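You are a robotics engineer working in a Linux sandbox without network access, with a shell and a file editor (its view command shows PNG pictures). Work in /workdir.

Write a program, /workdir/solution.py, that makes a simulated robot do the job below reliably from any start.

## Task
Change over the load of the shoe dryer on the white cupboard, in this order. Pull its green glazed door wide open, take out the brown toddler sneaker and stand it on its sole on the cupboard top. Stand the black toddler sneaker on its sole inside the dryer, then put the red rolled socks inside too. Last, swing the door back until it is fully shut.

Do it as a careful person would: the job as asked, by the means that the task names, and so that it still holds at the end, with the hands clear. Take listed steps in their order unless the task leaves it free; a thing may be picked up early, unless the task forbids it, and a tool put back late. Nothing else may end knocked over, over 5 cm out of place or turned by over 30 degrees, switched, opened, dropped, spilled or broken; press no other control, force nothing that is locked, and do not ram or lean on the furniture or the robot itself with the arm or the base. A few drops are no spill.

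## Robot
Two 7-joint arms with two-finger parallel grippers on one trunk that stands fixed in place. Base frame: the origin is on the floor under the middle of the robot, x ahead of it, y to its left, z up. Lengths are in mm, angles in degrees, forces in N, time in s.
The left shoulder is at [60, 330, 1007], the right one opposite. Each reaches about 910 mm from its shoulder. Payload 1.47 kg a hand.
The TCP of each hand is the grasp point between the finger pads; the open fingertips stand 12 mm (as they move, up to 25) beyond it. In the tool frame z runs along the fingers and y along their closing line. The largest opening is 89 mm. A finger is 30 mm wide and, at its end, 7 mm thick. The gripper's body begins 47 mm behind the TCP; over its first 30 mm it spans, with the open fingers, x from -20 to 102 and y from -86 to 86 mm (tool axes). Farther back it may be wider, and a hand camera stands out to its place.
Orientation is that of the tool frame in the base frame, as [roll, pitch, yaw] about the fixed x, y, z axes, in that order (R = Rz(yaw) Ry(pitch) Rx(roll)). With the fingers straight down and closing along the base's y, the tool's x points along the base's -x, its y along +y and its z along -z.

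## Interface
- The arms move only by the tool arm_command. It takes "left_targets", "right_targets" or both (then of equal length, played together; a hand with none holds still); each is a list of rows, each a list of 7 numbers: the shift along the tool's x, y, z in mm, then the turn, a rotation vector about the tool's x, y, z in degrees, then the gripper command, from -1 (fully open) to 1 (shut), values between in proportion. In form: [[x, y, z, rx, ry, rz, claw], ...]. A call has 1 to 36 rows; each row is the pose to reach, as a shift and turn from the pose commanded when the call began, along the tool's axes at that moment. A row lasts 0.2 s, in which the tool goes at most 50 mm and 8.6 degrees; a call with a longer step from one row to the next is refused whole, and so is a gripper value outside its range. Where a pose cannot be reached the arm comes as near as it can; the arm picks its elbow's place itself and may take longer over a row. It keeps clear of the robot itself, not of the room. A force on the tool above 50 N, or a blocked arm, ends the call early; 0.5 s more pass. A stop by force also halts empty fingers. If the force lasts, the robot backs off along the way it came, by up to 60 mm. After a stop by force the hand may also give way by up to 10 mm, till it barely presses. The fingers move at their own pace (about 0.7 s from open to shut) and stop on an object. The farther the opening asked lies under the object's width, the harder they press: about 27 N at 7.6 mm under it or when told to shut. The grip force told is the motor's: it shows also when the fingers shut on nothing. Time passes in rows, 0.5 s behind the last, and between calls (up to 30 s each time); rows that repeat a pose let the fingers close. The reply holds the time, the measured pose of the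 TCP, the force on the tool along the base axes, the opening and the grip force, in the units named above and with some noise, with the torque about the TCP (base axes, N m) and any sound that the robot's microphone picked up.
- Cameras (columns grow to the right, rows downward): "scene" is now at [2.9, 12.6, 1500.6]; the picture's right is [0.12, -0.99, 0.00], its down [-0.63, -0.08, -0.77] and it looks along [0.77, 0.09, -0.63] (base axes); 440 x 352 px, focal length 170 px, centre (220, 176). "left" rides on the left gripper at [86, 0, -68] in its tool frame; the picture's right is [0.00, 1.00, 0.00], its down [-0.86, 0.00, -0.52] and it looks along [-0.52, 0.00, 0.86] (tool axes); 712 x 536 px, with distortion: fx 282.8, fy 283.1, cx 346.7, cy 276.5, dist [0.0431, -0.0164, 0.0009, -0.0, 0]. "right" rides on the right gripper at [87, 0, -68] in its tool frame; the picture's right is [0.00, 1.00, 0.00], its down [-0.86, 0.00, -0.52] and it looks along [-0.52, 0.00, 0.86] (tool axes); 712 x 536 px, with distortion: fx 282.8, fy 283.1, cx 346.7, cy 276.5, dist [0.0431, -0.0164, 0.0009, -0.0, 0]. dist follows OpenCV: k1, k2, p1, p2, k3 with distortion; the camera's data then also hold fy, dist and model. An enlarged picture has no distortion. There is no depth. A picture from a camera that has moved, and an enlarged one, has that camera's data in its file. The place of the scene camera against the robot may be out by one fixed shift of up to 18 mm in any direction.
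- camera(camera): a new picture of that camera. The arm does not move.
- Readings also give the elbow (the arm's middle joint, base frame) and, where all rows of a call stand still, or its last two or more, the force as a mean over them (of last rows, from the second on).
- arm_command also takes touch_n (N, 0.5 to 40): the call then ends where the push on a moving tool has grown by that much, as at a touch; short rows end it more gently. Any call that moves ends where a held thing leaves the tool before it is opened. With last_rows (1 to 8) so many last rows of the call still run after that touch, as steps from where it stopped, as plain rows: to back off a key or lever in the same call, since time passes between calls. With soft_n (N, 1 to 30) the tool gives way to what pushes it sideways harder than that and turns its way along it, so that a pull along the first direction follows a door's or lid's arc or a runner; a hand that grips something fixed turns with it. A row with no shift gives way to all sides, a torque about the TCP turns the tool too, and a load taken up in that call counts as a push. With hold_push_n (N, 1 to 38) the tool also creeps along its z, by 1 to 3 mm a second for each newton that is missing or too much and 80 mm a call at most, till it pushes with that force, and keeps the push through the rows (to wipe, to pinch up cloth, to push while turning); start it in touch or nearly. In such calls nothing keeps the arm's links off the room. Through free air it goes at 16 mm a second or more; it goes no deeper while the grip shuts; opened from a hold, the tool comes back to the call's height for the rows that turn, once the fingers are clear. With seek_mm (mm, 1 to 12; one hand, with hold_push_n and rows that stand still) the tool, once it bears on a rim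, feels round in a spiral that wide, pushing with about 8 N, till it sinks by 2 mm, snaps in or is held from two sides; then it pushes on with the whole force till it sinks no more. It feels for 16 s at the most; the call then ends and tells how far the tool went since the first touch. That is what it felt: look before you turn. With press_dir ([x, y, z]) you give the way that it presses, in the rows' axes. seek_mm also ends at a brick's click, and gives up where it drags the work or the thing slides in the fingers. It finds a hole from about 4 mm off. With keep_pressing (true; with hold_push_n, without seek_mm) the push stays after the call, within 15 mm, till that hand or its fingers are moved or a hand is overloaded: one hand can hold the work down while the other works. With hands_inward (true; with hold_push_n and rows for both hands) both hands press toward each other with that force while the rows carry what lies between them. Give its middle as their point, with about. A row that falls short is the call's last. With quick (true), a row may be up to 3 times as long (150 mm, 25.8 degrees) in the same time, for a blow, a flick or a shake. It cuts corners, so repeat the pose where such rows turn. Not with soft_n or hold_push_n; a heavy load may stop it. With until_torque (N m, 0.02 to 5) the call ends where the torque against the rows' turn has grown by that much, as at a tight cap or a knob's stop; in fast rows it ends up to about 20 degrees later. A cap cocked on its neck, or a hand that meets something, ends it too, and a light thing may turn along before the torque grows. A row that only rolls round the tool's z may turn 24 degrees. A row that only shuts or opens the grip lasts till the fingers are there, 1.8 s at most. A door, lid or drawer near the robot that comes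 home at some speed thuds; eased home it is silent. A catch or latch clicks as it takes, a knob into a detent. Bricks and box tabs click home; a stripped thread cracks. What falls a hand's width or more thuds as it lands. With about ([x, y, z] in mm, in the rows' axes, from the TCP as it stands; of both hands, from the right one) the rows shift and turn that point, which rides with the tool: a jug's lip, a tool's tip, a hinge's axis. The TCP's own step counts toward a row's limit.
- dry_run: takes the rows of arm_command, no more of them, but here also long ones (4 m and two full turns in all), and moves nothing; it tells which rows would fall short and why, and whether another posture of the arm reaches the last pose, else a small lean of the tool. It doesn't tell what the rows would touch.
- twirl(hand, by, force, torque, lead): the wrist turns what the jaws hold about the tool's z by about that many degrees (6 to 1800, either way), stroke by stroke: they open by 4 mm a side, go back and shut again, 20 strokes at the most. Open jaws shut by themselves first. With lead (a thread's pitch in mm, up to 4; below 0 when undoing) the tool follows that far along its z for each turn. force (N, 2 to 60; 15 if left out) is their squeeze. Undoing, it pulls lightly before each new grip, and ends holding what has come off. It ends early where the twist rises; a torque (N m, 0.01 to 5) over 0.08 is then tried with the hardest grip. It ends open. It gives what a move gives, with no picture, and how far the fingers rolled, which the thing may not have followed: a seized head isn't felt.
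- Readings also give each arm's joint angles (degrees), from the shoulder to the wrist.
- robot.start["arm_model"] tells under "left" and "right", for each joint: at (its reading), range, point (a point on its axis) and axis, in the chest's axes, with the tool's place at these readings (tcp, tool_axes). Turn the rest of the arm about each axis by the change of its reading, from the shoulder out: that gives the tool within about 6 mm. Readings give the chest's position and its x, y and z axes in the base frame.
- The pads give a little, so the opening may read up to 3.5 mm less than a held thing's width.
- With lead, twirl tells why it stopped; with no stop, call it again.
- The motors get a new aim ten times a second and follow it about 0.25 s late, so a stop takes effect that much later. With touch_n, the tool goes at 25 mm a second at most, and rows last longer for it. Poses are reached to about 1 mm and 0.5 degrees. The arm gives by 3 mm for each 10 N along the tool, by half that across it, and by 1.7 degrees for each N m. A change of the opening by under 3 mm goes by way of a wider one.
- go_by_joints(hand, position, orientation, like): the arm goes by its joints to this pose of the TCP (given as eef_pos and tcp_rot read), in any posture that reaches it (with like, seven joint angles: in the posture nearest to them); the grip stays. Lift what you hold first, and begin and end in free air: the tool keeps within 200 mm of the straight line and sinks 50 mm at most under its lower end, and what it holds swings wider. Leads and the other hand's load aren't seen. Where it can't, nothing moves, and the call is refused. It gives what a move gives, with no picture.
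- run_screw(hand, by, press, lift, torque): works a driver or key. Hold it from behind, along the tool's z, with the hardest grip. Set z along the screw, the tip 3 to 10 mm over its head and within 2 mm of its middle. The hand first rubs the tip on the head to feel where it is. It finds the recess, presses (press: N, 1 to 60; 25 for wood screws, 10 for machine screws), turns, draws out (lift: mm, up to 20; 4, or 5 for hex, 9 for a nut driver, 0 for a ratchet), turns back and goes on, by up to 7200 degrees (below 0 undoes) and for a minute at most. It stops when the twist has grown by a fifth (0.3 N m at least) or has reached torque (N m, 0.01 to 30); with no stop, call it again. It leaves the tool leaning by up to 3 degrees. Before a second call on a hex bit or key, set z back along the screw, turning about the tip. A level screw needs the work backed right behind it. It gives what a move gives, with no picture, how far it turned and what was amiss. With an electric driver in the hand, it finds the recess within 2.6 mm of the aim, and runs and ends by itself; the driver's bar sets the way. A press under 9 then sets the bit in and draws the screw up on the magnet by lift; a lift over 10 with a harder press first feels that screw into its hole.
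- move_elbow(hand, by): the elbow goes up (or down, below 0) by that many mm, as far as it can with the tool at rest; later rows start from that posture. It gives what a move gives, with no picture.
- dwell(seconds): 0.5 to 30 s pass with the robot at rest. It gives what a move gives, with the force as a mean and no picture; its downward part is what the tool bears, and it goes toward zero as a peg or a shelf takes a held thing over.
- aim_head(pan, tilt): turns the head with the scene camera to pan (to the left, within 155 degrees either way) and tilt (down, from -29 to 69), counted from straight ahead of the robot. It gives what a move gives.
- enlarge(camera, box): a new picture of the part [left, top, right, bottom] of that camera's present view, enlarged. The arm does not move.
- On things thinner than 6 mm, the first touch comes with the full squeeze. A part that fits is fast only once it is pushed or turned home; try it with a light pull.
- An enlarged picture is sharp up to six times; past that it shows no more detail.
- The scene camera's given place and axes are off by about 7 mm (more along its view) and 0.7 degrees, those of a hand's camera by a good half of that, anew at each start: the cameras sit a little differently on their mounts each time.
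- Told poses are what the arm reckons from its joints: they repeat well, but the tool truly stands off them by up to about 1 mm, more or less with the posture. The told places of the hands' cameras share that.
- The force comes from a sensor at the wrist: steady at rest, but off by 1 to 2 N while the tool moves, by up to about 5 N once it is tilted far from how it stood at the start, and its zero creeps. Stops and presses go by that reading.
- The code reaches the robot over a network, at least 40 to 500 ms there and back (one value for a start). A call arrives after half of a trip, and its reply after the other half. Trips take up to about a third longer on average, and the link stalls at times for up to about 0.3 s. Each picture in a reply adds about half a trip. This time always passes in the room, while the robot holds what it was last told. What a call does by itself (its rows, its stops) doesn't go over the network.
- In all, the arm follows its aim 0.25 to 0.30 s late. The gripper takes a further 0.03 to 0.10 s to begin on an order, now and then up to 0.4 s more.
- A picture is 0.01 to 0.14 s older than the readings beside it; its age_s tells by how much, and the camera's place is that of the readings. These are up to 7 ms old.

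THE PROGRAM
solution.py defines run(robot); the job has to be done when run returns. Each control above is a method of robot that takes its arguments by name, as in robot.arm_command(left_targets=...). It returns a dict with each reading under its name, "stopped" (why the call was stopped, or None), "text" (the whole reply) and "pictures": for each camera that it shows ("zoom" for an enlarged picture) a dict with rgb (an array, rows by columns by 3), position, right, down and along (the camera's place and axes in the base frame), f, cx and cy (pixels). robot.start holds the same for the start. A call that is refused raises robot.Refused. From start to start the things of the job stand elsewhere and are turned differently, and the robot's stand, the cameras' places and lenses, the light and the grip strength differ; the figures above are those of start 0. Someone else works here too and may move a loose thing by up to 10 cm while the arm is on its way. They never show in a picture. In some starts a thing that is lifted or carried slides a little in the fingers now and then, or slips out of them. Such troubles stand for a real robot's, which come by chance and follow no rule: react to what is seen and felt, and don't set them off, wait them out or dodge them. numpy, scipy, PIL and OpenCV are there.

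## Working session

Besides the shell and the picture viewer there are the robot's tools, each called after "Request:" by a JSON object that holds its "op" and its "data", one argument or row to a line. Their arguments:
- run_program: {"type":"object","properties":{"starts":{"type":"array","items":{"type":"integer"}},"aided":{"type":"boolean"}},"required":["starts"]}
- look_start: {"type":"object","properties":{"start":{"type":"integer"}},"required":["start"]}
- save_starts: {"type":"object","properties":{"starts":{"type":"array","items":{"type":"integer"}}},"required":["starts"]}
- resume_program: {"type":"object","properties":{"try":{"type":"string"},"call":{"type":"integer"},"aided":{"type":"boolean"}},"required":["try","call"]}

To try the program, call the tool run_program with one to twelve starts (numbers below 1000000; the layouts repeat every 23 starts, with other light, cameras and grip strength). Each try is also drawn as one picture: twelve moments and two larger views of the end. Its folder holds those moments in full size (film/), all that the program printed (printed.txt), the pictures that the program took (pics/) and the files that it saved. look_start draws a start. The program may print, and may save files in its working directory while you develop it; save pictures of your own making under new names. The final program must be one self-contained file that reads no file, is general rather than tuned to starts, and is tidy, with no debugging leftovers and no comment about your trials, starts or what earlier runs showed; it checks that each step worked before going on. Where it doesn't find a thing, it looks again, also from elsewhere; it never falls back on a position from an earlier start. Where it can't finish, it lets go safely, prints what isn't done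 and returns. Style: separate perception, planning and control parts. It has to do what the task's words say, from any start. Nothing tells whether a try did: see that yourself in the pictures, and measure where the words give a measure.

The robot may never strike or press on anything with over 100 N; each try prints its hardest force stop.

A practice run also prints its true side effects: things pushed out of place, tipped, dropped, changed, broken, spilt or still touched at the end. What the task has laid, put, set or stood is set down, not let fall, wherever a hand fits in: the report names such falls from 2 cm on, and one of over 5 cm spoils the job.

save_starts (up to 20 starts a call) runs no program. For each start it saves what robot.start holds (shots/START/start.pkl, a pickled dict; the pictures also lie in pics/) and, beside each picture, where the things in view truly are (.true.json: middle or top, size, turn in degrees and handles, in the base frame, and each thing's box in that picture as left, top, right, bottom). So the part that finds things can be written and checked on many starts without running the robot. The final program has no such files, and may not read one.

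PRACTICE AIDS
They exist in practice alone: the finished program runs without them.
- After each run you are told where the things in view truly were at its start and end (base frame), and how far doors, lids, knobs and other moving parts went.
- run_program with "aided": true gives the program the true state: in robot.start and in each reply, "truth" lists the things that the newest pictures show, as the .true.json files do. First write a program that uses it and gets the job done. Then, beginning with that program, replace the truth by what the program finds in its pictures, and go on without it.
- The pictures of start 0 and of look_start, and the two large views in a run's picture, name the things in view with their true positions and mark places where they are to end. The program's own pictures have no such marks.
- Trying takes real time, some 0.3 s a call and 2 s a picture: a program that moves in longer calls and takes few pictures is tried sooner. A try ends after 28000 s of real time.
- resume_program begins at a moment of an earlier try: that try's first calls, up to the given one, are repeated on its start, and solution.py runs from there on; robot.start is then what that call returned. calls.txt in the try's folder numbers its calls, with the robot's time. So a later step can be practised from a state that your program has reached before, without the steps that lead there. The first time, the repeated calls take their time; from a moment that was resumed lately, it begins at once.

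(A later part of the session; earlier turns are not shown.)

```bash
cd /workdir && wc -l dev/src/*.py && cat dev/mk3.sh && cat dev/src/70_task.py
```

```text
   174 dev/src/10_geometry.py
   183 dev/src/20_robot.py
   156 dev/src/30_room.py
    77 dev/src/40_pictures.py
   232 dev/src/42_survey.py
   224 dev/src/44_things.py
   173 dev/src/50_motion_planning.py
    64 dev/src/52_door_planning.py
   292 dev/src/54_carry_planning.py
   153 dev/src/56_strategy.py
    60 dev/src/58_view_planning.py
   124 dev/src/60_control.py
   374 dev/src/70_task.py
  2286 total
cd /workdir; cat dev/src/*.py > solution.py; if [ "$1" = spy ]; then cat dev/truth.py >> solution.py; cat dev/spy.py >> solution.py; fi; if [ -n "$2" ]; then cat dev/$2.py >> solution.py; fi


# ======================================================================================
# The job
# ======================================================================================

UNSEEN_ROOM = Box(np.eye(4), (450, -2000, 0), (2000, 2000, 1165))
HEAD_AIMS = (10, 40), (45, 40), (-25, 40)
MOST_TRANSFERS = 12


class Job:
    """The steps of the job: each one looks, plans, moves, and checks what came of it."""

    def __init__(self, robot):
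        self.body, self.survey, self.room = Body(robot), Survey(), None
        self.confirmed = set()      # things seen since a hand last touched them
        self.upset = set()          # sneakers that may have fallen over
        self.latched = False

    def steps(self):
        return [('find the dryer', self.survey_room),
                ('open the door', self.open_door),
                ('stand the brown sneaker on the cupboard', lambda: self.bring(BROWN)),
                ('stand the black sneaker in the dryer', lambda: self.bring(BLACK)),
                ('put the socks into the dryer', lambda: self.bring(SOCKS)),
                ('check the load', self.check_load),
                ('shut the door', self.shut_door)]

    # Getting about and looking

    def travel(self, hand, posture):
        if self.room is None:
            self.body.travel(hand, posture, [UNSEEN_ROOM])
        else:
            self.body.travel(hand, posture, self.room.solids(), [self.room.shelf_space()])

    def park(self, hands=HANDS):
        for hand in hands:
            if np.abs(self.body.joints(hand) - PARKED).max() > 12:
                self.travel(hand, PARKED)

    def go_to(self, motion, opening=OPEN):
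        """Take the hand to where the motion begins, with the other one out of the way."""
        self.park([hand for hand in HANDS if hand != motion.hand])
        if self.body.opening(motion.hand) > opening + 2:
            self.body.grip(motion.hand, opening)
        self.travel(motion.hand, motion.posture)
        if self.body.opening(motion.hand) < opening - 2:
            self.body.grip(motion.hand, opening)

    def look(self, hand):
        return self.survey.calibrate(self.body.picture(hand))

    def views(self, plan):
        """Pictures from the planned view, and then from either side of it."""
        for turned in (0, -25, 25):
            motion = plan(self.room, turned)
            if motion:
                self.go_to(motion)
                yield self.look(motion.hand)

    def overview(self):
        """An enlarged picture of the dryer and the cupboard beside it, with the arms parked."""
        self.park()
        whole = self.survey.place(self.body.picture('scene'))
        corners = transform(self.room.dryer, list(product((-120, 300), (30, -760), (TOP, DRYER_TOP))))
        pixels = np.clip(whole.pixels(corners), 0, whole.size)
        box = np.r_[pixels.min(0), pixels.max(0)].astype(int).tolist()
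        return self.survey.place(self.body.picture('scene', box))

    def fit(self, picture, body, guess, doubt):
        """Correct the pose of the dryer or the cupboard; tells whether the picture showed it."""
        blinds = self.room.casing() if body == 'dryer' else self.room.blinds()
        shown = self.survey.add(picture, body, guess, doubt, blinds)
        for fitted in {name for _, name, _ in self.survey.found} - {'tool'}:
            setattr(self.room, fitted, self.survey.bodies[fitted])
        return shown

    def notice(self, picture, sought=()):
        """Follow the known things in a picture, and look in it for the sought ones."""
        for name in SHAPES:
            before = self.room.things.get(name)
            if before is None and name not in sought:
                continue
            self.room, shown = observe(picture, self.room, name)
            now = self.room.things.get(name)
            if now is None:
                self.confirmed.discard(name)
                strayed = before is not None
            else:
                strayed = not stands(now) if before is None else max(separation(before, now)) > 15
            if shown:
                self.confirmed.add(name)
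            if strayed:
                self.upset.add(name)

    def find(self, inside):
        """Look until each thing has been seen where it now is; if asked, inside the dryer first."""
        names = list(SHAPES) if self.room.door_angle > 60 else [BLACK, SOCKS]
        plans = [plan_top_view, plan_rack_view] if BROWN in names else [plan_top_view]
        views = [self.views(plan) for plan in (plans[::-1] if inside else plans)]
        for view in views * 4:
            for name in (BROWN, BLACK):
                if name in self.upset & self.confirmed:
                    self.examine(name)
            missing = [name for name in names if name not in self.confirmed]
            picture = missing and next(view, None)
            if picture:
                self.notice(picture, missing)
        for name in names:
            if name not in self.room.things:
                raise Failure(f'the {name} could not be found')

    def examine(self, name):
        """Look at a sneaker from several sides to tell whether it stands or lies."""
        pictures = list(self.views(partial(plan_close_view, target=middle_of(self.room.things[name]))))
        pose = find_stance(pictures, self.room, name) if pictures else self.room.things[name]
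        if pose is None:
            self.room = self.room.without(name)
            self.confirmed.discard(name)
        else:
            self.room = self.room.with_thing(name, pose)
            self.upset.discard(name)

    # The furniture

    def survey_room(self):
        for hand in HANDS:
            self.body.move(hand, [moved(self.body.pose(hand), (-50, 0, 120))])
            self.travel(hand, PARKED)
        dryer = find_dryer(self.body.picture('scene'))
        for aim in HEAD_AIMS:
            if dryer is None:
                self.body.aim_head(*aim)
                dryer = find_dryer(self.body.picture('scene'))
        if dryer is None:
            raise Failure('no green door is in sight')
        self.room = Room(dryer, dryer @ shift(-110, -740))
        self.fit(self.overview(), 'dryer', dryer, 40)
        front = next((picture for picture in self.views(plan_front_view)
                      if self.fit(picture, 'dryer', self.room.dryer, 45)), None)
        if front is None:
            raise Failure('the door could not be measured')
        pictures = [front]
        for picture in self.views(plan_top_view):
            pictures.append(picture)
            cupboard = find_cupboard([self.survey.place(each) for each in pictures], self.room)
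            if cupboard is not None and self.fit(picture, 'cupboard', cupboard, 8):
                self.notice(self.survey.place(picture), (BLACK, SOCKS))
                return self.find(inside=False)
        raise Failure('the edges of the cupboard could not be found')

    # The door

    def check_door(self, hand):
        """Hold the door's expected angle against a picture, and if they differ, against another."""
        angle = find_door_angle(self.look(hand), self.room)
        if angle is None or abs(angle - self.room.door_angle) > 4:
            if angle is not None:
                self.room.door_angle = angle
            self.park()
            afar = find_door_angle(self.overview(), self.room)
            if afar is not None:
                self.room.door_angle = afar

    def swing(self, hand, end):
        """Take the door to an angle, and keep count of how far it came."""
        room, body = self.room, self.body
        start, first = room.door_angle, body.pose(hand)
        hold = invert(room.door()) @ first
        stopped = body.move(hand, door_arc(room, hold, start, end)[1:], speed=100)
        room.door_angle = start - wrap(yaw_of(body.pose(hand) @ invert(first)))
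        return not stopped

    def latch(self, hand):
        """Ease the held door home, with more push only as long as the latch has not clicked."""
        body, room = self.body, self.room
        hold = invert(room.door()) @ body.pose(hand)
        for push in (10, 18, 28):
            body.move(hand, [room.door(-2.5) @ hold], speed=10, touch_n=push)
            self.latched = body.heard('click')
            if self.latched:
                break
        room.door_angle = 0.0

    def move_by_handle(self, end):
        motion = plan_handle(self.room, self.room.door_angle, end)
        if motion is None:
            raise Failure('the handle is out of reach')
        body, hand = self.body, motion.hand
        self.go_to(motion)
        picture = self.look(hand)
        if end > self.room.door_angle and self.room.door_angle < 1:
            self.fit(picture, 'dryer', self.room.dryer, 12)
        body.grip(hand, HANDLE_OPENING)
        grip = self.room.door() @ motion.hold
        blocked = (body.move(hand, [backed_off(grip, 30)], speed=100)
                   or body.move(hand, [grip], touch_n=10))
        if not blocked and 7 < body.grip(hand, 0) < 20:
            body.relax(hand)
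            if self.swing(hand, max(end, 4.0)) and end == 0:
                self.latch(hand)
        body.grip(hand, HANDLE_OPENING)
        body.move(hand, [backed_off(body.pose(hand), 70)])
        self.check_door(hand)

    def move_by_edge(self, end):
        motion = plan_edge(self.room, self.room.door_angle, end)
        if motion is None:
            raise Failure("the door's edge is out of reach")
        body, hand = self.body, motion.hand
        self.go_to(motion, EDGE_OPENING)
        grip = self.room.door() @ motion.hold
        blocked = (body.move(hand, [backed_off(grip, 35)], speed=100)
                   or body.move(hand, [grip], touch_n=6))
        if not blocked:
            body.grip(hand, motion.legs['swing'].opening)
            self.swing(hand, end)
            body.grip(hand, EDGE_OPENING)
        body.move(hand, [backed_off(body.pose(hand), 70)])
        self.check_door(hand)

    def open_door(self):
        for _ in range(6):
            if self.room.door_angle > WIDE_OPEN - 5:
                return
            if self.room.door_angle < AJAR - 8:
                self.move_by_handle(AJAR)
            else:
                self.move_by_edge(WIDE_OPEN)
        raise Failure('the door did not come open')

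    def shut_door(self):
        for _ in range(6):
            if self.room.door_angle > AJAR + 8:
                self.move_by_edge(AJAR)
            else:
                self.move_by_handle(0)
            if self.latched and self.room.door_angle < 3:
                return
        raise Failure('the door did not latch')

    # The things

    def approach(self, transfer):
        """Bring the open fingers round the thing, looking twice on the way.

        Returns the Transfer as it then stands, or None with the hand back in free air.
        """
        body, hand, name = self.body, transfer.motion.hand, transfer.name
        way = transfer.motion.legs['reach'].waypoints
        self.go_to(transfer.motion, transfer.motion.legs['reach'].opening)
        for stage, options in (1, {'speed': 100}), (2, {'touch_n': 6}):
            self.notice(self.look(hand))
            adjusted = name in self.room.things and CarryPlanner(self.room, name).adjusted(transfer)
            if not adjusted:
                self.room.failed[name, transfer.grasp] += 0.5
                body.move(hand, way[:stage][::-1])
                return None
            transfer, way = adjusted, adjusted.motion.legs['reach'].waypoints
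            body.move(hand, [way[stage]], **options)
            if separation(body.pose(hand), way[stage])[0] > 6:
                self.room.failed[name, transfer.grasp] += 1
                self.confirmed.discard(name)
                body.move(hand, way[:stage][::-1], speed=100)
                return None
        return transfer

    def pick_up(self, transfer):
        """Grip and lift the thing; if it does not come along, leave it and go back to free air."""
        body, hand, shape = self.body, transfer.motion.hand, SHAPES[transfer.name]
        reach, route = transfer.motion.legs['reach'], transfer.motion.legs['carry'].waypoints
        width = body.grip(hand, 0)
        if 25 < width < 7 + (shape.width if stands(transfer.start) else shape.height):
            if not body.move(hand, [moved(route[0], (0, 0, LIFT))], speed=60) and body.opening(hand) > 25:
                return True
            self.lower(hand, route[0])
        body.grip(hand, reach.opening)
        body.move(hand, reach.waypoints[1::-1], speed=100)
        return False

    def lower(self, hand, pose, beyond=20):
        """Let the hand down to that pose or a little beyond, till what it holds touches down."""
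        if self.body.holds(hand):
            self.body.move(hand, [moved(pose, (0, 0, -beyond))], speed=20, touch_n=3)

    def put_down(self, hand, route, leave, beyond=20):
        """Carry the held thing along the route, set it down and leave it; tells whether it got there."""
        body = self.body
        if body.move(hand, [*route[:-1], moved(route[-1], (0, 0, LIFT))], speed=150) or not body.holds(hand):
            return False
        self.lower(hand, route[-1], beyond)
        body.grip(hand, leave.opening)
        body.move(hand, leave.waypoints[1:], speed=100)
        return True

    def carry(self, transfer):
        """Take the lifted thing to its goal, or back if the way is blocked; tells whether it got there."""
        body, hand, legs = self.body, transfer.motion.hand, transfer.motion.legs
        if self.put_down(hand, legs['carry'].waypoints[1:], legs['leave'], 0 if transfer.leans() else 20):
            return True
        if body.holds(hand):
            poses = legs['carry'].poses()
            back = poses[separation(poses, body.pose(hand))[0].argmin():1:-1]
            leave = replace(legs['reach'], waypoints=legs['reach'].waypoints[::-1])
            if self.put_down(hand, [*back, poses[0]], leave):
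                return False
        self.let_go(hand, legs['reach'].opening)
        return False

    def let_go(self, hand, opening=OPEN):
        """Set down what the hand may still hold, open it and draw it back."""
        self.lower(hand, self.body.pose(hand), 110)
        self.body.grip(hand, opening)
        self.body.move(hand, [plan_retreat(self.room, hand, self.body.pose(hand), opening)], speed=80)

    def carry_out(self, transfer):
        """Run a Transfer as far as it goes well, and look at what came of it."""
        transfer = self.approach(transfer)
        if not transfer:
            return
        name, done = transfer.name, self.pick_up(transfer) and self.carry(transfer)
        if done:
            self.room = self.room.with_thing(name, transfer.end())
        else:
            self.room.failed[name, transfer.grasp] += 1
        if not done or transfer.leans():
            self.upset.add(name)
        self.confirmed.discard(name)
        self.notice(self.look(transfer.motion.hand))

    def bring(self, name):
        """Move things, one at a time and planning anew, till this one is seen in its place."""
        inside = name == BROWN
        for _ in range(MOST_TRANSFERS):
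            self.find(inside)
            if in_place(self.room, name):
                return
            first_out = name == BROWN and self.room.in_dryer(self.room.things[name])
            steps = plan_steps(self.room, name, room_for_later(self.room) if first_out else ())
            if not steps:
                raise Failure(f'no way was found to move the {name}')
            self.carry_out(steps[0])
            inside = self.room.in_dryer(self.room.things.get(steps[0].name, steps[0].start))
        raise Failure(f'the {name} would not stay in the fingers or in its place')

    def check_load(self):
        self.confirmed.clear()
        self.find(inside=True)
        for name in SHAPES:
            self.bring(name)

    def withdraw(self):
        """Let go of whatever a hand still holds, and take both hands clear."""
        for hand in HANDS:
            try:
                if self.body.claw[hand] == 1:
                    self.let_go(hand)
                self.park([hand])
            except Failure as failure:
                print(f'The {hand} hand could not be drawn clear, as {failure}.')


def run(robot):
    job = Job(robot)
    steps = job.steps()
    for index, (_, step) in enumerate(steps):
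        try:
            step()
        except Failure as failure:
            print(f'Stopped, as {failure}. Not done:', '; '.join(title for title, _ in steps[index:]))
            break
    job.withdraw()
```

```bash
cd /workdir && cat dev/src/60_control.py && cat dev/xr.py && cat dev/sub.py
```

```text
# ======================================================================================
# Control
# ======================================================================================

ROW_TIME, MOST_ROWS = 0.2, 36


def timed(waypoints, speed, turn_rate):
    """One pose a row along the waypoints, easing in and out."""
    poses = np.array(waypoints)
    far, turned = separation(poses[:-1], poses[1:])
    rows = np.maximum(far / speed, turned / turn_rate) / ROW_TIME
    marks = np.r_[0, np.cumsum(rows + 1e-9)]
    count = int(np.ceil(marks[-1] + 1))
    pace = np.minimum(1, np.minimum(np.arange(count) + 1, np.arange(count, 0, -1)) / 2)
    out = []
    for mark in np.cumsum(pace) / pace.sum() * marks[-1]:
        i = min(np.searchsorted(marks, mark), len(rows)) - 1
        out.append(blend(poses[i], poses[i + 1], (mark - marks[i]) / (marks[i + 1] - marks[i])))
    return np.array(out)


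class Body:
    """The robot's calls, in terms of poses and openings."""

    def __init__(self, robot):
        self.robot, self.readings = robot, robot.start
        self.claw = {hand: -1.0 for hand in HANDS}

    def pose(self, hand):
        pose = shift(*self.readings[hand + '_eef_pos'])
        angles = self.readings[hand + '_tcp_rot']
        pose[:3, :3] = Rotation.from_euler('xyz', angles, degrees=True).as_matrix()
        return pose

    def joints(self, hand):
        return np.array(self.readings[hand + '_joint angles'], float)

    def other_joints(self, hand):
        return self.joints(HANDS[hand == HANDS[0]])

    def opening(self, hand):
        return self.readings[hand + '_grip_width']

    def force(self, hand):
        return np.array(self.readings[hand + '_force'], float)

    def holds(self, hand):
        """Whether the shut fingers have something thicker than the door's handle between them."""
        return self.claw[hand] == 1 and self.opening(hand) > 20

    def heard(self, sound):
        return any(line.startswith('heard') and sound in line for line in self.readings['text'].split('\n'))

    def picture(self, camera, box=None):
        reply = (self._ask(self.robot.enlarge, camera=camera, box=box) if box
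                 else self._ask(self.robot.camera, camera=camera))
        data, = reply['pictures'].values()
        return Picture(camera, data, self.opening(camera) if camera in HANDS else OPEN)

    def aim_head(self, pan, tilt):
        self._call(self.robot.aim_head, pan=pan, tilt=tilt)

    def _ask(self, control, **arguments):
        try:
            return control(**arguments)
        except self.robot.Refused as refusal:
            raise Failure(f'a call was refused ({refusal})') from refusal

    def _call(self, control, **arguments):
        self.readings = self._ask(control, **arguments)
        return self.readings['stopped']

    def _rows(self, hand, poses, **options):
        relative = invert(self.pose(hand)) @ poses
        rows = np.c_[relative[:, :3, 3], rotation_vector(relative),
                     np.full(len(poses), self.claw[hand])]
        return self._call(self.robot.arm_command, **{hand + '_targets': rows.tolist()}, **options)

    def move(self, hand, waypoints, speed=200.0, turn_rate=38.0, **options):
        """Take the tool through the waypoints; returns why it was stopped, or None."""
        poses = timed([self.pose(hand), *waypoints], speed, turn_rate)
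        for part in np.array_split(poses, int(np.ceil(len(poses) / MOST_ROWS))):
            stopped = self._rows(hand, part, **options)
            if stopped:
                return stopped
        return None

    def grip(self, hand, opening):
        """Send the fingers to an opening, and return the one that they reach."""
        self.claw[hand] = float(np.clip(1 - 2 * opening / OPEN, -1, 1))
        self._rows(hand, self.pose(hand)[None])
        return self.opening(hand)

    def relax(self, hand):
        """Give way to what pushes on the tool."""
        for _ in range(3):
            if np.linalg.norm(self.force(hand)) > 7:
                self._rows(hand, moved(self.pose(hand), self.force(hand) * 0.1)[None])

    def hop(self, hand, joints):
        """Go by the joints to a posture close by."""
        pose = ARMS[hand].tool(joints)
        angles = Rotation.from_matrix(pose[:3, :3]).as_euler('xyz', degrees=True)
        return self._call(self.robot.go_by_joints, hand=hand, position=pose[:3, 3].tolist(),
                          orientation=angles.tolist(), like=joints.tolist())

    def travel(self, hand, goal, solids, better_avoided=()):
        """Take an empty hand through free air to a posture."""
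        for attempt in range(6):
            blocks = [*solids, *better_avoided] if attempt < 2 else solids
            planner = RoutePlanner(hand, self.opening(hand), blocks, self.other_joints(hand),
                                   self.joints(hand), goal)
            route, astray = planner.route(attempt), False
            for joints in [hop for a, b in zip(route, route[1:]) for hop in planner.hops(a, b)]:
                if (astray and not planner.clear(self.joints(hand), joints)) or self.hop(hand, joints):
                    break
                astray = np.abs(self.joints(hand) - joints).max() > 10
            if np.abs(self.joints(hand) - goal).max() < 20 and max(
                    separation(self.pose(hand), ARMS[hand].tool(goal))) < 8:
                return
        raise Failure(f'the {hand} arm found no free way')
def run(robot):
    np.set_printoptions(precision=0,suppress=True,linewidth=170)
    b=Body(robot);h='right';b.claw[h]=1.0
    def say(s):
        t=[t for t in b.readings['truth'] if 'suede' in t['name']];print(s,b.pose(h)[:3,3],b.force(h),b.opening(h),t and (t[0]['centre'],t[0]['tilt'],t[0]['foot_top_z'][0]))
    b.move(h,[moved(b.pose(h),(0,0,-45))],speed=20,touch_n=3);say('touch')
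    step=-b.pose(h)[:3,2]*60*(1,1,.55)
    for k in range(3):
        b.grip(h,b.opening(h)+12)
        b.move(h,[moved(b.pose(h),step/3)],speed=40);say('back')
    b.grip(h,OPEN)
    b.move(h,[moved(b.pose(h),(0,0,60))]);say('up')
def sub(p,a,b):
    p='/workdir/dev/'+p;s=open(p).read();assert a in s,(p,a);open(p,'w').write(s.replace(a,b))
def cut(p,a,b,new):
    p='/workdir/dev/'+p;s=open(p).read();i=s.index(a);j=len(s) if b is None else s.index(b,i);open(p,'w').write(s[:i]+new+s[j:])
```

```bash
cd /workdir && cat dev/src/54_carry_planning.py dev/src/56_strategy.py
```

```text
# ======================================================================================
# Planning: picking up and setting down
# ======================================================================================

HAND_MARGIN = 6.0
SURFACE_ALLOWANCE = 3.0
LIFT = 20.0
FAILURE_COST = 6.0
OPENINGS = OPEN, 76.0
SLIGHT_SKEW, MOST_SKEW = 21.0, 45.0
GRIP_HEIGHTS = {BROWN: (26, 40), BLACK: (26, 47), SOCKS: (30, 43)}
SIDE_GRIP_HEIGHTS = 30, 39


@dataclass
class Grasps:
    """Poses of the tool in a thing's frame: square to it, and askew about those parents.

    The flat ones among the square grasps fit under the dryer's ceiling.
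    """
    square: np.ndarray
    square_cost: np.ndarray
    flat: np.ndarray
    poses: np.ndarray
    parent: np.ndarray
    opening: np.ndarray
    skew: np.ndarray
    cost: np.ndarray


@dataclass
class Transfer:
    """A way to take a thing from one pose to another."""
    name: str
    start: np.ndarray
    goal: np.ndarray
    motion: Motion
    cost: float
    grasp: int

    def leans(self):
        """Whether the thing is let go on the edge of its sole, to sink onto it."""
        return stands(self.goal) and abs(roll_of(self.goal)) > 1

    def end(self):
        """Where the thing comes to rest."""
        return planar(*self.goal[:2, 3], TOP, yaw_of(self.goal)) if self.leans() else self.goal

    def sweep(self):
        """The room that the hand and the thing need for it, without the way on high."""
        reach, carry = self.motion.legs['reach'], self.motion.legs['carry']
        hands = hand_balls(reach.opening).at(subdivide(reach.waypoints[-2:], 30))
        ends = SHAPES[self.name].balls.at(np.array([self.goal]))
        leaving = hand_balls(OPEN).at(carry.waypoints[-1][None])
        parts = hands, ends, leaving
        return Balls(np.vstack([part.centres.reshape(-1, 3) for part in parts]),
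                     np.hstack([np.tile(part.radii, len(part.centres)) for part in parts]))


def crowding(gap, wanted):
    """Cost of a gap: none from the wanted one on, and endless under the hand's margin."""
    cost = 8 * np.clip((wanted - gap) / (wanted - HAND_MARGIN), 0, 1) ** 2
    return np.where(gap < HAND_MARGIN, np.inf, cost)


def varied(poses, costs, count):
    """Indices of cheap poses that differ from each other."""
    costs, chosen = np.array(costs), []
    while len(chosen) < count and np.isfinite(costs.min()):
        chosen.append(costs.argmin())
        best = poses[chosen[-1]]
        apart = np.linalg.norm(poses[:, :3, 3] - best[:3, 3], axis=1)
        costs[apart + 1.5 * np.abs(wrap(yaw_of(poses) - yaw_of(best))) < 35] = np.inf
    return chosen


@cache
def make_grasps(name, side=0):
    """Grasps from above across a thing that stands (side 0) or has rolled onto a side (1 or -1)."""
    shape, (lowest, highest) = SHAPES[name], SIDE_GRIP_HEIGHTS if side else GRIP_HEIGHTS[name]
    resting = shape.resting(90 * side)
    body = [shape.solid(resting)]
    square, square_cost, flat, rows = [], [], [], []
    for heading, pitch, x in product((0, 180), (20, 33, 45, 58, 72, 90, 110), (-34, -17, 0, 15, 30)):
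        attitude = pointing(heading, pitch)
        top, y = np.interp(x, shape.sections[:, 0], shape.sections[:, 5]), 0
        if side:
            gripped = np.interp(x + np.array((-15, 0, 15)), shape.sections[:, 0], shape.sections[:, 5])
            top, y = shape.width, side * (shape.height - gripped.max()) / 2
        heights = [height for height in np.arange(lowest, min(highest, top - 12), 4)
                   if PALM.at(shift(x, y, height) @ attitude).gap(body) > 5]
        if not heights or abs(x) > shape.length / 2 - 25:
            continue
        height = heights[0]
        for yaw, roll, opening in product((0, 10, -10, 20, -20, 30, -30), (0, 12, -12, 24, -24),
                                          OPENINGS):
            pose = planar(x, y, height + abs(roll) / 2, yaw) @ turn('x', roll) @ attitude
            rows.append((pose, len(square), opening, np.hypot(yaw, 1.3 * roll)))
        square.append(shift(x, y, height) @ attitude)
        square_cost.append((x / 11) ** 2 + (height - lowest) / 3 + max(0, 40 - pitch) / 8)
        flat.append(pitch <= 45)
    poses, parent, opening, skew = map(np.array, zip(*rows))
    play = np.zeros(len(poses))
    for width in OPENINGS:
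        play[opening == width] = hand_balls(width).at(poses[opening == width]).gap(body)
    cost = np.array(square_cost)[parent] + (skew / 9) ** 2 + 0.1 * np.maximum(10 - play, 0) ** 2
    keep = (play > 3) & (poses[:, 2, 3] < highest + 4)
    return Grasps(invert(resting) @ square, np.array(square_cost), np.array(flat),
                  invert(resting) @ poses[keep], parent[keep], opening[keep], skew[keep], cost[keep])


class CarryPlanner:
    """Plans how a hand takes one thing from where it is to one of several goals."""

    def __init__(self, room, name):
        self.room, self.name, self.start = room, name, room.things[name]
        self.shape, self.grasps = SHAPES[name], make_grasps(name, round(roll_of(self.start) / SIDE_ROLL))
        self.surfaces, self.obstacles = room.surfaces(), room.without(name).obstacles()
        self.solids = self.surfaces + self.obstacles
        self.known_ways = {}

    def hand_gaps(self, poses, opening):
        balls = hand_balls(opening).at(poses)
        return balls.gap(self.obstacles, 25.0), balls.gap(self.surfaces, 5.0) + SURFACE_ALLOWANCE

    def stance_costs(self, poses, opening, hands=HANDS):
        """For each hand, what it costs to have the tool at these poses."""
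        reach = {hand: ARMS[hand].overreach(poses) for hand in hands}
        near = np.min(list(reach.values()), 0) < -8
        cost = np.full(len(poses), np.inf)
        beside, below = self.hand_gaps(poses[near], opening)
        cost[near] = crowding(beside, 25) + crowding(below, HAND_MARGIN + 1) / 4
        return {hand: cost + np.where(over < -8, np.maximum(over + 50, 0) / 8, np.inf)
                for hand, over in reach.items()}

    def pick_costs(self, chosen):
        grasps = self.grasps
        costs = {hand: np.full(len(grasps.cost), np.inf) for hand in HANDS}
        for opening in OPENINGS:
            these = chosen & (grasps.opening == opening)
            for hand, cost in self.stance_costs(self.start @ grasps.poses[these], opening).items():
                costs[hand][these] = cost + grasps.cost[these]
        return costs

    def options(self, goals, goal_costs, most_skew):
        """Rows (cost, hand, grasp, goal) at whose two ends the hand fits, cheapest first."""
        grasps, found = self.grasps, []
        under_ceiling = self.room.in_dryer(self.start) or self.room.in_dryer(goals[0])
        picks = self.pick_costs((grasps.skew <= most_skew)
                                & (grasps.flat[grasps.parent] | (not under_ceiling)))
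        goal_costs = goal_costs + np.abs(wrap(yaw_of(goals) - yaw_of(self.start))) / 60
        for parent, square in enumerate(grasps.square):
            family = np.flatnonzero(grasps.parent == parent)
            hands = [hand for hand in HANDS if np.isfinite(picks[hand][family]).any()]
            places = hands and self.stance_costs(goals @ square, OPENINGS[-1], hands)
            for hand in hands:
                place = places[hand] + goal_costs + FAILURE_COST * self.room.failed[self.name, parent]
                for grasp, goal in product(family[np.argsort(picks[hand][family])[:5]],
                                           varied(goals, place, 14)):
                    found.append((picks[hand][grasp] + place[goal], hand, grasp, goal))
        return sorted(row for row in found if np.isfinite(row[0]))

    def way_out(self, hand, hold, thing, opening):
        """The Leg by which the open hand leaves the thing for free air, or None."""
        key = hand, hold.tobytes(), opening
        if key not in self.known_ways:
            leg = self._clear_way_out(hand, hold, thing, opening)
            self.known_ways[key] = leg and fit_posture(hand, {'out': leg}, PARKED, 10) and leg
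        return self.known_ways[key]

    def _clear_way_out(self, hand, hold, thing, opening):
        backward = -hold[:3, 2] * (1, 1, 0)
        along = thing[:3, 0] * np.sign(backward @ thing[:3, 0] + 1e-6)
        homeward = (ARMS[hand].shoulder - hold[:3, 3]) * (1, 1, 0)
        homeward /= np.linalg.norm(homeward)
        body = [self.shape.solid(thing)]
        inside = self.room.in_dryer(thing)
        steps = [-hold[:3, 2] * 60, along * 45 + (0, 0, 45), along * 60 + (0, 0, 25), (0, 0, 60)][inside:]
        if abs(hold[2, 1]) > 0.7:
            steps = [steps[0] * (1, 1, 0.55)]
        for step, drift in product(steps, (0, 30)):
            first = moved(hold, step)
            last = (self.in_front(first, np.zeros((1, 3)), 10) if inside
                    else moved(first, homeward * drift + (0, 0, max(0, TOP + 125 - first[2, 3]))))
            poses = subdivide([hold, first, last], 10)
            if (ARMS[hand].overreach(poses).max() < -6
                    and np.min(self.hand_gaps(poses, opening)) > HAND_MARGIN - 1
                    and hand_balls(opening).at(poses).gap(body).min() > 2.5):
                return Leg([hold, first, last], opening, self.solids)
        return None

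    def in_front(self, pose, points, gap):
        """The pose drawn back from the dryer till its points are that far before its mouth."""
        depth = transform(invert(self.room.dryer) @ pose, points)[:, 0].max()
        return moved(pose, self.room.dryer[:3, 0] * min(0, DOOR_THICKNESS - gap - depth))

    def routes_on_top(self, start, goal):
        for height in (LIFT, 90):
            a, b = moved(start, (0, 0, height)), moved(goal, (0, 0, height))
            yield [start, a, b, goal]
            halfway = moved(a, (b[:3, 3] - a[:3, 3]) / 2)
            yield [start, a, halfway, b, goal]

    def routes_out(self, inner, outer):
        """Poses of the thing from the rack round the dryer's corner to the cupboard top."""
        across = self.room.dryer[:3, 1]
        raised = moved(inner, (0, 0, LIFT))
        for height, gap, early in product((RACK - TOP + LIFT, 90), (20, 60), (0.0, 0.5, 1.0)):
            above = moved(outer, (0, 0, height))
            gates = []
            for pose, side, share in ((raised, -335, 0.0), (above, -450, early)):
                gate = np.array(pose)
                gate[:3, :3] = blend(inner, outer, share)[:3, :3]
                offset = side - transform(invert(self.room.dryer), middle_of(gate))[1]
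                gates.append(self.in_front(moved(gate, across * offset), self.shape.points, gap))
            drawn = self.in_front(raised, self.shape.points, gap)
            beside = self.in_front(above, self.shape.points, gap)
            yield [inner, raised, blend(raised, drawn, 0.6), *gates, above, outer]
            yield [inner, raised, blend(raised, drawn, 0.6), *gates, beside, above, outer]

    def routes(self, start, goal):
        """Lists of the thing's poses from start to goal, the lowest and shortest first."""
        inside = self.room.in_dryer(start), self.room.in_dryer(goal)
        if inside == (True, False):
            return self.routes_out(start, goal)
        if inside == (False, True):
            return (route[::-1] for route in self.routes_out(goal, start))
        return self.routes_on_top(start, goal)

    def route_clear(self, hand, route, hold):
        things = subdivide(route, 15)
        if ARMS[hand].overreach(things @ hold).max() > -4:
            return False
        gaps = self.shape.balls.at(things).gap(self.obstacles, 30.0)
        ramp = 3.0 * np.arange(len(gaps))
        needed = np.minimum(np.minimum(gaps[0] + ramp - 6, gaps[-1] + ramp[::-1] - 6), 12)
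        return ((gaps > needed).all()
                and np.min(self.hand_gaps(things[2:] @ hold, self.shape.width)) > HAND_MARGIN)

    def realise(self, hand, square, goal, way_in, way_out):
        """The Motion for one option, or None. A thing gripped askew comes square to the fingers."""
        routes = self.routes(way_in.waypoints[0] @ invert(square), goal)
        for route in islice((r for r in routes if self.route_clear(hand, r, square)), 2):
            legs = {'reach': replace(way_in, waypoints=way_in.waypoints[::-1]),
                    'carry': replace(way_in, waypoints=[pose @ square for pose in route]),
                    'leave': way_out}
            motion = fit_posture(hand, legs, PARKED)
            if motion:
                return replace(motion, hold=square)
        return None

    def plan(self, goals, goal_costs, most_skew):
        """The best Transfer found, or None."""
        found, tried = [], Counter()
        options = self.options(goals, goal_costs, most_skew) if len(goals) else []
        for cost, hand, grasp, index in options:
            if len(found) == 3 or tried.total() >= 60 or (found and cost > found[0].cost):
                break
            parent, goal = self.grasps.parent[grasp], goals[index]
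            square = self.grasps.square[parent]
            keys = (hand, 'grasp', parent), (hand, 'goal', index)
            if any(tried[key] >= 3 for key in keys):
                continue
            way_in = self.way_out(hand, self.start @ self.grasps.poses[grasp], self.start,
                                  self.grasps.opening[grasp])
            way_out = way_in and (self.way_out(hand, goal @ square, goal, OPENINGS[0])
                                  or self.way_out(hand, goal @ square, goal, OPENINGS[1]))
            if way_out:
                tried.update(keys)
                motion = self.realise(hand, square, goal, way_in, way_out)
                if motion:
                    found.append(Transfer(self.name, self.start, goal, motion,
                                          cost + motion.cost / 2, parent))
        return cheapest(found)

    def adjusted(self, transfer):
        """The Transfer fitted to where the things now are, or None if it does not fit any more."""
        if max(separation(transfer.start, self.start)) > 15:
            return None
        change, legs = self.start @ invert(transfer.start), dict(transfer.motion.legs)
        (hover, *descent), route = legs['reach'].waypoints, legs['carry'].waypoints
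        legs['reach'] = replace(legs['reach'], waypoints=[hover, *(change @ descent)])
        legs['carry'] = replace(legs['carry'], waypoints=[*(change @ route[:2]), *route[2:]])
        carried = legs['carry'].poses()
        gaps = [self.hand_gaps(leg.poses(), leg.opening)[0].min() for leg in (legs['reach'], legs['leave'])]
        gaps += [self.hand_gaps(carried, self.shape.width)[0].min(),
                 self.shape.balls.at(carried[3:] @ invert(transfer.motion.hold)).gap(self.obstacles).min()]
        if min(gaps) < 1 or ARMS[transfer.motion.hand].overreach(carried).max() > 0:
            return None
        return replace(transfer, start=self.start, motion=replace(transfer.motion, legs=legs))


# ======================================================================================
# Planning: where things go, and in which steps
# ======================================================================================

GOOD_COST, EXTRA_STEP_COST = 38.0, 8.0
RELEASE_LEAN = 30.0
RACK_SIDE = {BLACK: -130.0, SOCKS: -275.0}


def free_spots(room, name, poses, wanted_gap):
    """Those of the poses at which the thing stands free, and their costs."""
    gap = SHAPES[name].balls.at(poses).gap(room.without(name).obstacles(), wanted_gap)
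    return poses[gap > 12], crowding(gap[gap > 12], wanted_gap)


def rack_spots(room, name):
    """Places on the rack, clear of the shut door."""
    yaws = [end + yaw for end in (0, 180) for yaw in (-30, -15, 0, 15, 30, 45)]
    depth, side, yaw = np.array(list(product((0, 15, 45, 90), range(-320, -80, 20), yaws))).T
    front = transform(turn('z', yaw), SHAPES[name].points)[..., 0].min(1)
    poses = room.dryer @ planar(36 + depth - front, side, RACK, yaw)
    poses, costs = free_spots(room, name, poses, 45.0)
    local = invert(room.dryer) @ poses
    front = transform(local, SHAPES[name].points)[..., 0].min(1)
    return poses, (costs + np.abs(front - 51) / 20 + 2 * np.abs(local[:, 1, 0])
                   + np.abs(local[:, 1, 3] - RACK_SIDE[name]) / 30)


def top_spots(room, name, keep_clear=()):
    """Places on the cupboard beside the dryer, clear of the door's swing and of the sweeps."""
    x, y, yaw = np.array(list(product(range(38, 330, 19), range(45, 330, 19), range(0, 360, 15)))).T
    local = planar(x, y, TOP, yaw)
    outline = transform(local, SHAPES[name].points)
    edge = np.minimum(outline[..., 0].min(1) + 18, outline[..., 1].min(1) - 5)
    from_hinge = transform(invert(room.dryer) @ room.cupboard, outline)
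    beside = (from_hinge[..., 1] < -DRYER_WIDTH - 12).all(1)
    poses, costs = free_spots(room, name, room.cupboard @ local[beside & (edge > 0)], 55.0)
    outline = transform(invert(room.cupboard) @ poses, SHAPES[name].points)
    costs += np.maximum(0, 40 - (outline[..., :2] + (18, 0)).min((1, 2))) ** 2 / 150
    for sweep in keep_clear:
        low = sweep.centres[:, 2] - sweep.radii < TOP + SHAPES[name].height + 20
        centres = transform(invert(poses), sweep.centres[low])
        gap = (SHAPES[name].solid(np.eye(4)).distance(centres) - sweep.radii[low]).min(1)
        costs += np.interp(gap, (-15, HAND_MARGIN, 12, 35), (22, 14, 5, 0))
    return poses, costs


def in_place(room, name):
    """Whether the thing stands where it belongs, and out of the door's way."""
    pose = room.things[name]
    if not stands(pose):
        return False
    depth, side, _ = transform(invert(room.dryer) @ pose, SHAPES[name].points).T
    if name != BROWN:
        return room.in_dryer(pose) and depth.min() > DOOR_THICKNESS + 3
    x, y, _ = transform(invert(room.cupboard) @ pose, SHAPES[name].points).T
    return side.max() < -DRYER_WIDTH and x.min() > -CUPBOARD_DOORS - 8 and y.min() > -8


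def deliver(room, name, keep_clear):
    """The Transfer that takes a thing straight to its place, or None."""
    spots = top_spots(room, name, keep_clear) if name == BROWN else rack_spots(room, name)
    return CarryPlanner(room, name).plan(*spots, SLIGHT_SKEW)


def restage(room, name):
    """A Transfer to a place on the cupboard from which the thing goes well into the dryer."""
    planner, grasps = CarryPlanner(room, name), make_grasps(name)
    (spots, costs), (rack, rack_costs) = top_spots(room, name), rack_spots(room, name)
    onward = np.full(len(spots), np.inf)
    for index in np.flatnonzero(grasps.flat & (grasps.square_cost < 12)):
        square = grasps.square[index]
        picks = planner.stance_costs(spots @ square, OPEN)
        places = planner.stance_costs(rack @ square, OPEN)
        for hand in HANDS:
            detour = heading_costs(hand, spots @ square)
            onward = np.minimum(onward, grasps.square_cost[index] + picks[hand] + detour
                                + (places[hand] + rack_costs).min(initial=np.inf))
    keep = np.isfinite(onward)
    transfer = planner.plan(spots[keep], costs[keep] / 3 + onward[keep], MOST_SKEW)
    if transfer:
        transfer.cost -= onward[(spots == transfer.goal).all((1, 2))].min()
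    return transfer


def stand_up(room, name):
    """A Transfer that rights a fallen sneaker on the cupboard, or else lays it where there is room.

    It is rolled till it leans on the finger under its sole, and sinks onto the sole as that leaves.
    """
    planner, shape, roll = CarryPlanner(room, name), SHAPES[name], roll_of(room.things[name])
    spots, costs = top_spots(room, name)
    edge = shift(y=-np.sign(roll) * shape.width / 2)
    leaning = edge @ turn('x', np.sign(roll) * RELEASE_LEAN) @ invert(edge)
    for height in (5, 12, 19):
        transfer = planner.plan(spots @ shift(z=height) @ leaning, costs, MOST_SKEW)
        if transfer:
            return transfer
    from_above = planner.stance_costs(spots @ shift(z=30) @ pointing(0, 90), OPEN)
    return planner.plan(spots @ shape.resting(roll), costs + np.minimum(*from_above.values()), MOST_SKEW)


def heading_costs(hand, poses):
    """Cost of fingers that do not point away from the shoulder."""
    away = poses[:, :3, 3] - ARMS[hand].shoulder
    headings = [np.degrees(np.arctan2(v[:, 1], v[:, 0])) for v in (away, poses[:, :3, 2])]
    return (wrap(headings[0] - headings[1]) / 25) ** 2


def total_cost(steps):
    return sum(step.cost + EXTRA_STEP_COST for step in steps) - EXTRA_STEP_COST if steps else np.inf


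def own_steps(room, name, keep_clear=()):
    """Transfers of the thing itself that take it to its place or right it; none if there is no way."""
    upright = stands(room.things[name])
    direct = deliver(room, name, keep_clear) if upright else stand_up(room, name)
    steps = [direct] if direct else []
    if total_cost(steps) < GOOD_COST or name == BROWN or not upright:
        return steps
    first = restage(room, name)
    second = first and deliver(room.with_thing(name, first.goal), name, keep_clear)
    return min(steps, [first, second] if second else [], key=total_cost)


def plan_steps(room, name, keep_clear=()):
    """Transfers that take a thing to its place, if need be after setting another one aside."""
    steps = own_steps(room, name, keep_clear)
    for other in (SOCKS, BROWN, BLACK):
        if total_cost(steps) < 2 * GOOD_COST:
            break
        if other == name or room.in_dryer(room.things[other]):
            continue
        unhindered = own_steps(room.without(other), name)
        if total_cost(unhindered) > total_cost(steps) - 30 or not unhindered:
            continue
        spots = top_spots(room, other, [step.sweep() for step in unhindered])
        aside = CarryPlanner(room, other).plan(*spots, MOST_SKEW)
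        rest = aside and own_steps(room.with_thing(other, aside.goal), name)
        steps = min(steps, [aside, *rest] if rest else [], key=total_cost)
    return steps


def room_for_later(room):
    """The sweeps by which the black sneaker and the socks would go into the emptied dryer."""
    room, sweeps = room.without(BROWN), []
    for name in (BLACK, SOCKS):
        steps = own_steps(room, name)
        sweeps += [step.sweep() for step in steps]
        room = room.with_thing(name, steps[-1].goal) if steps else room.without(name)
    return sweeps
```

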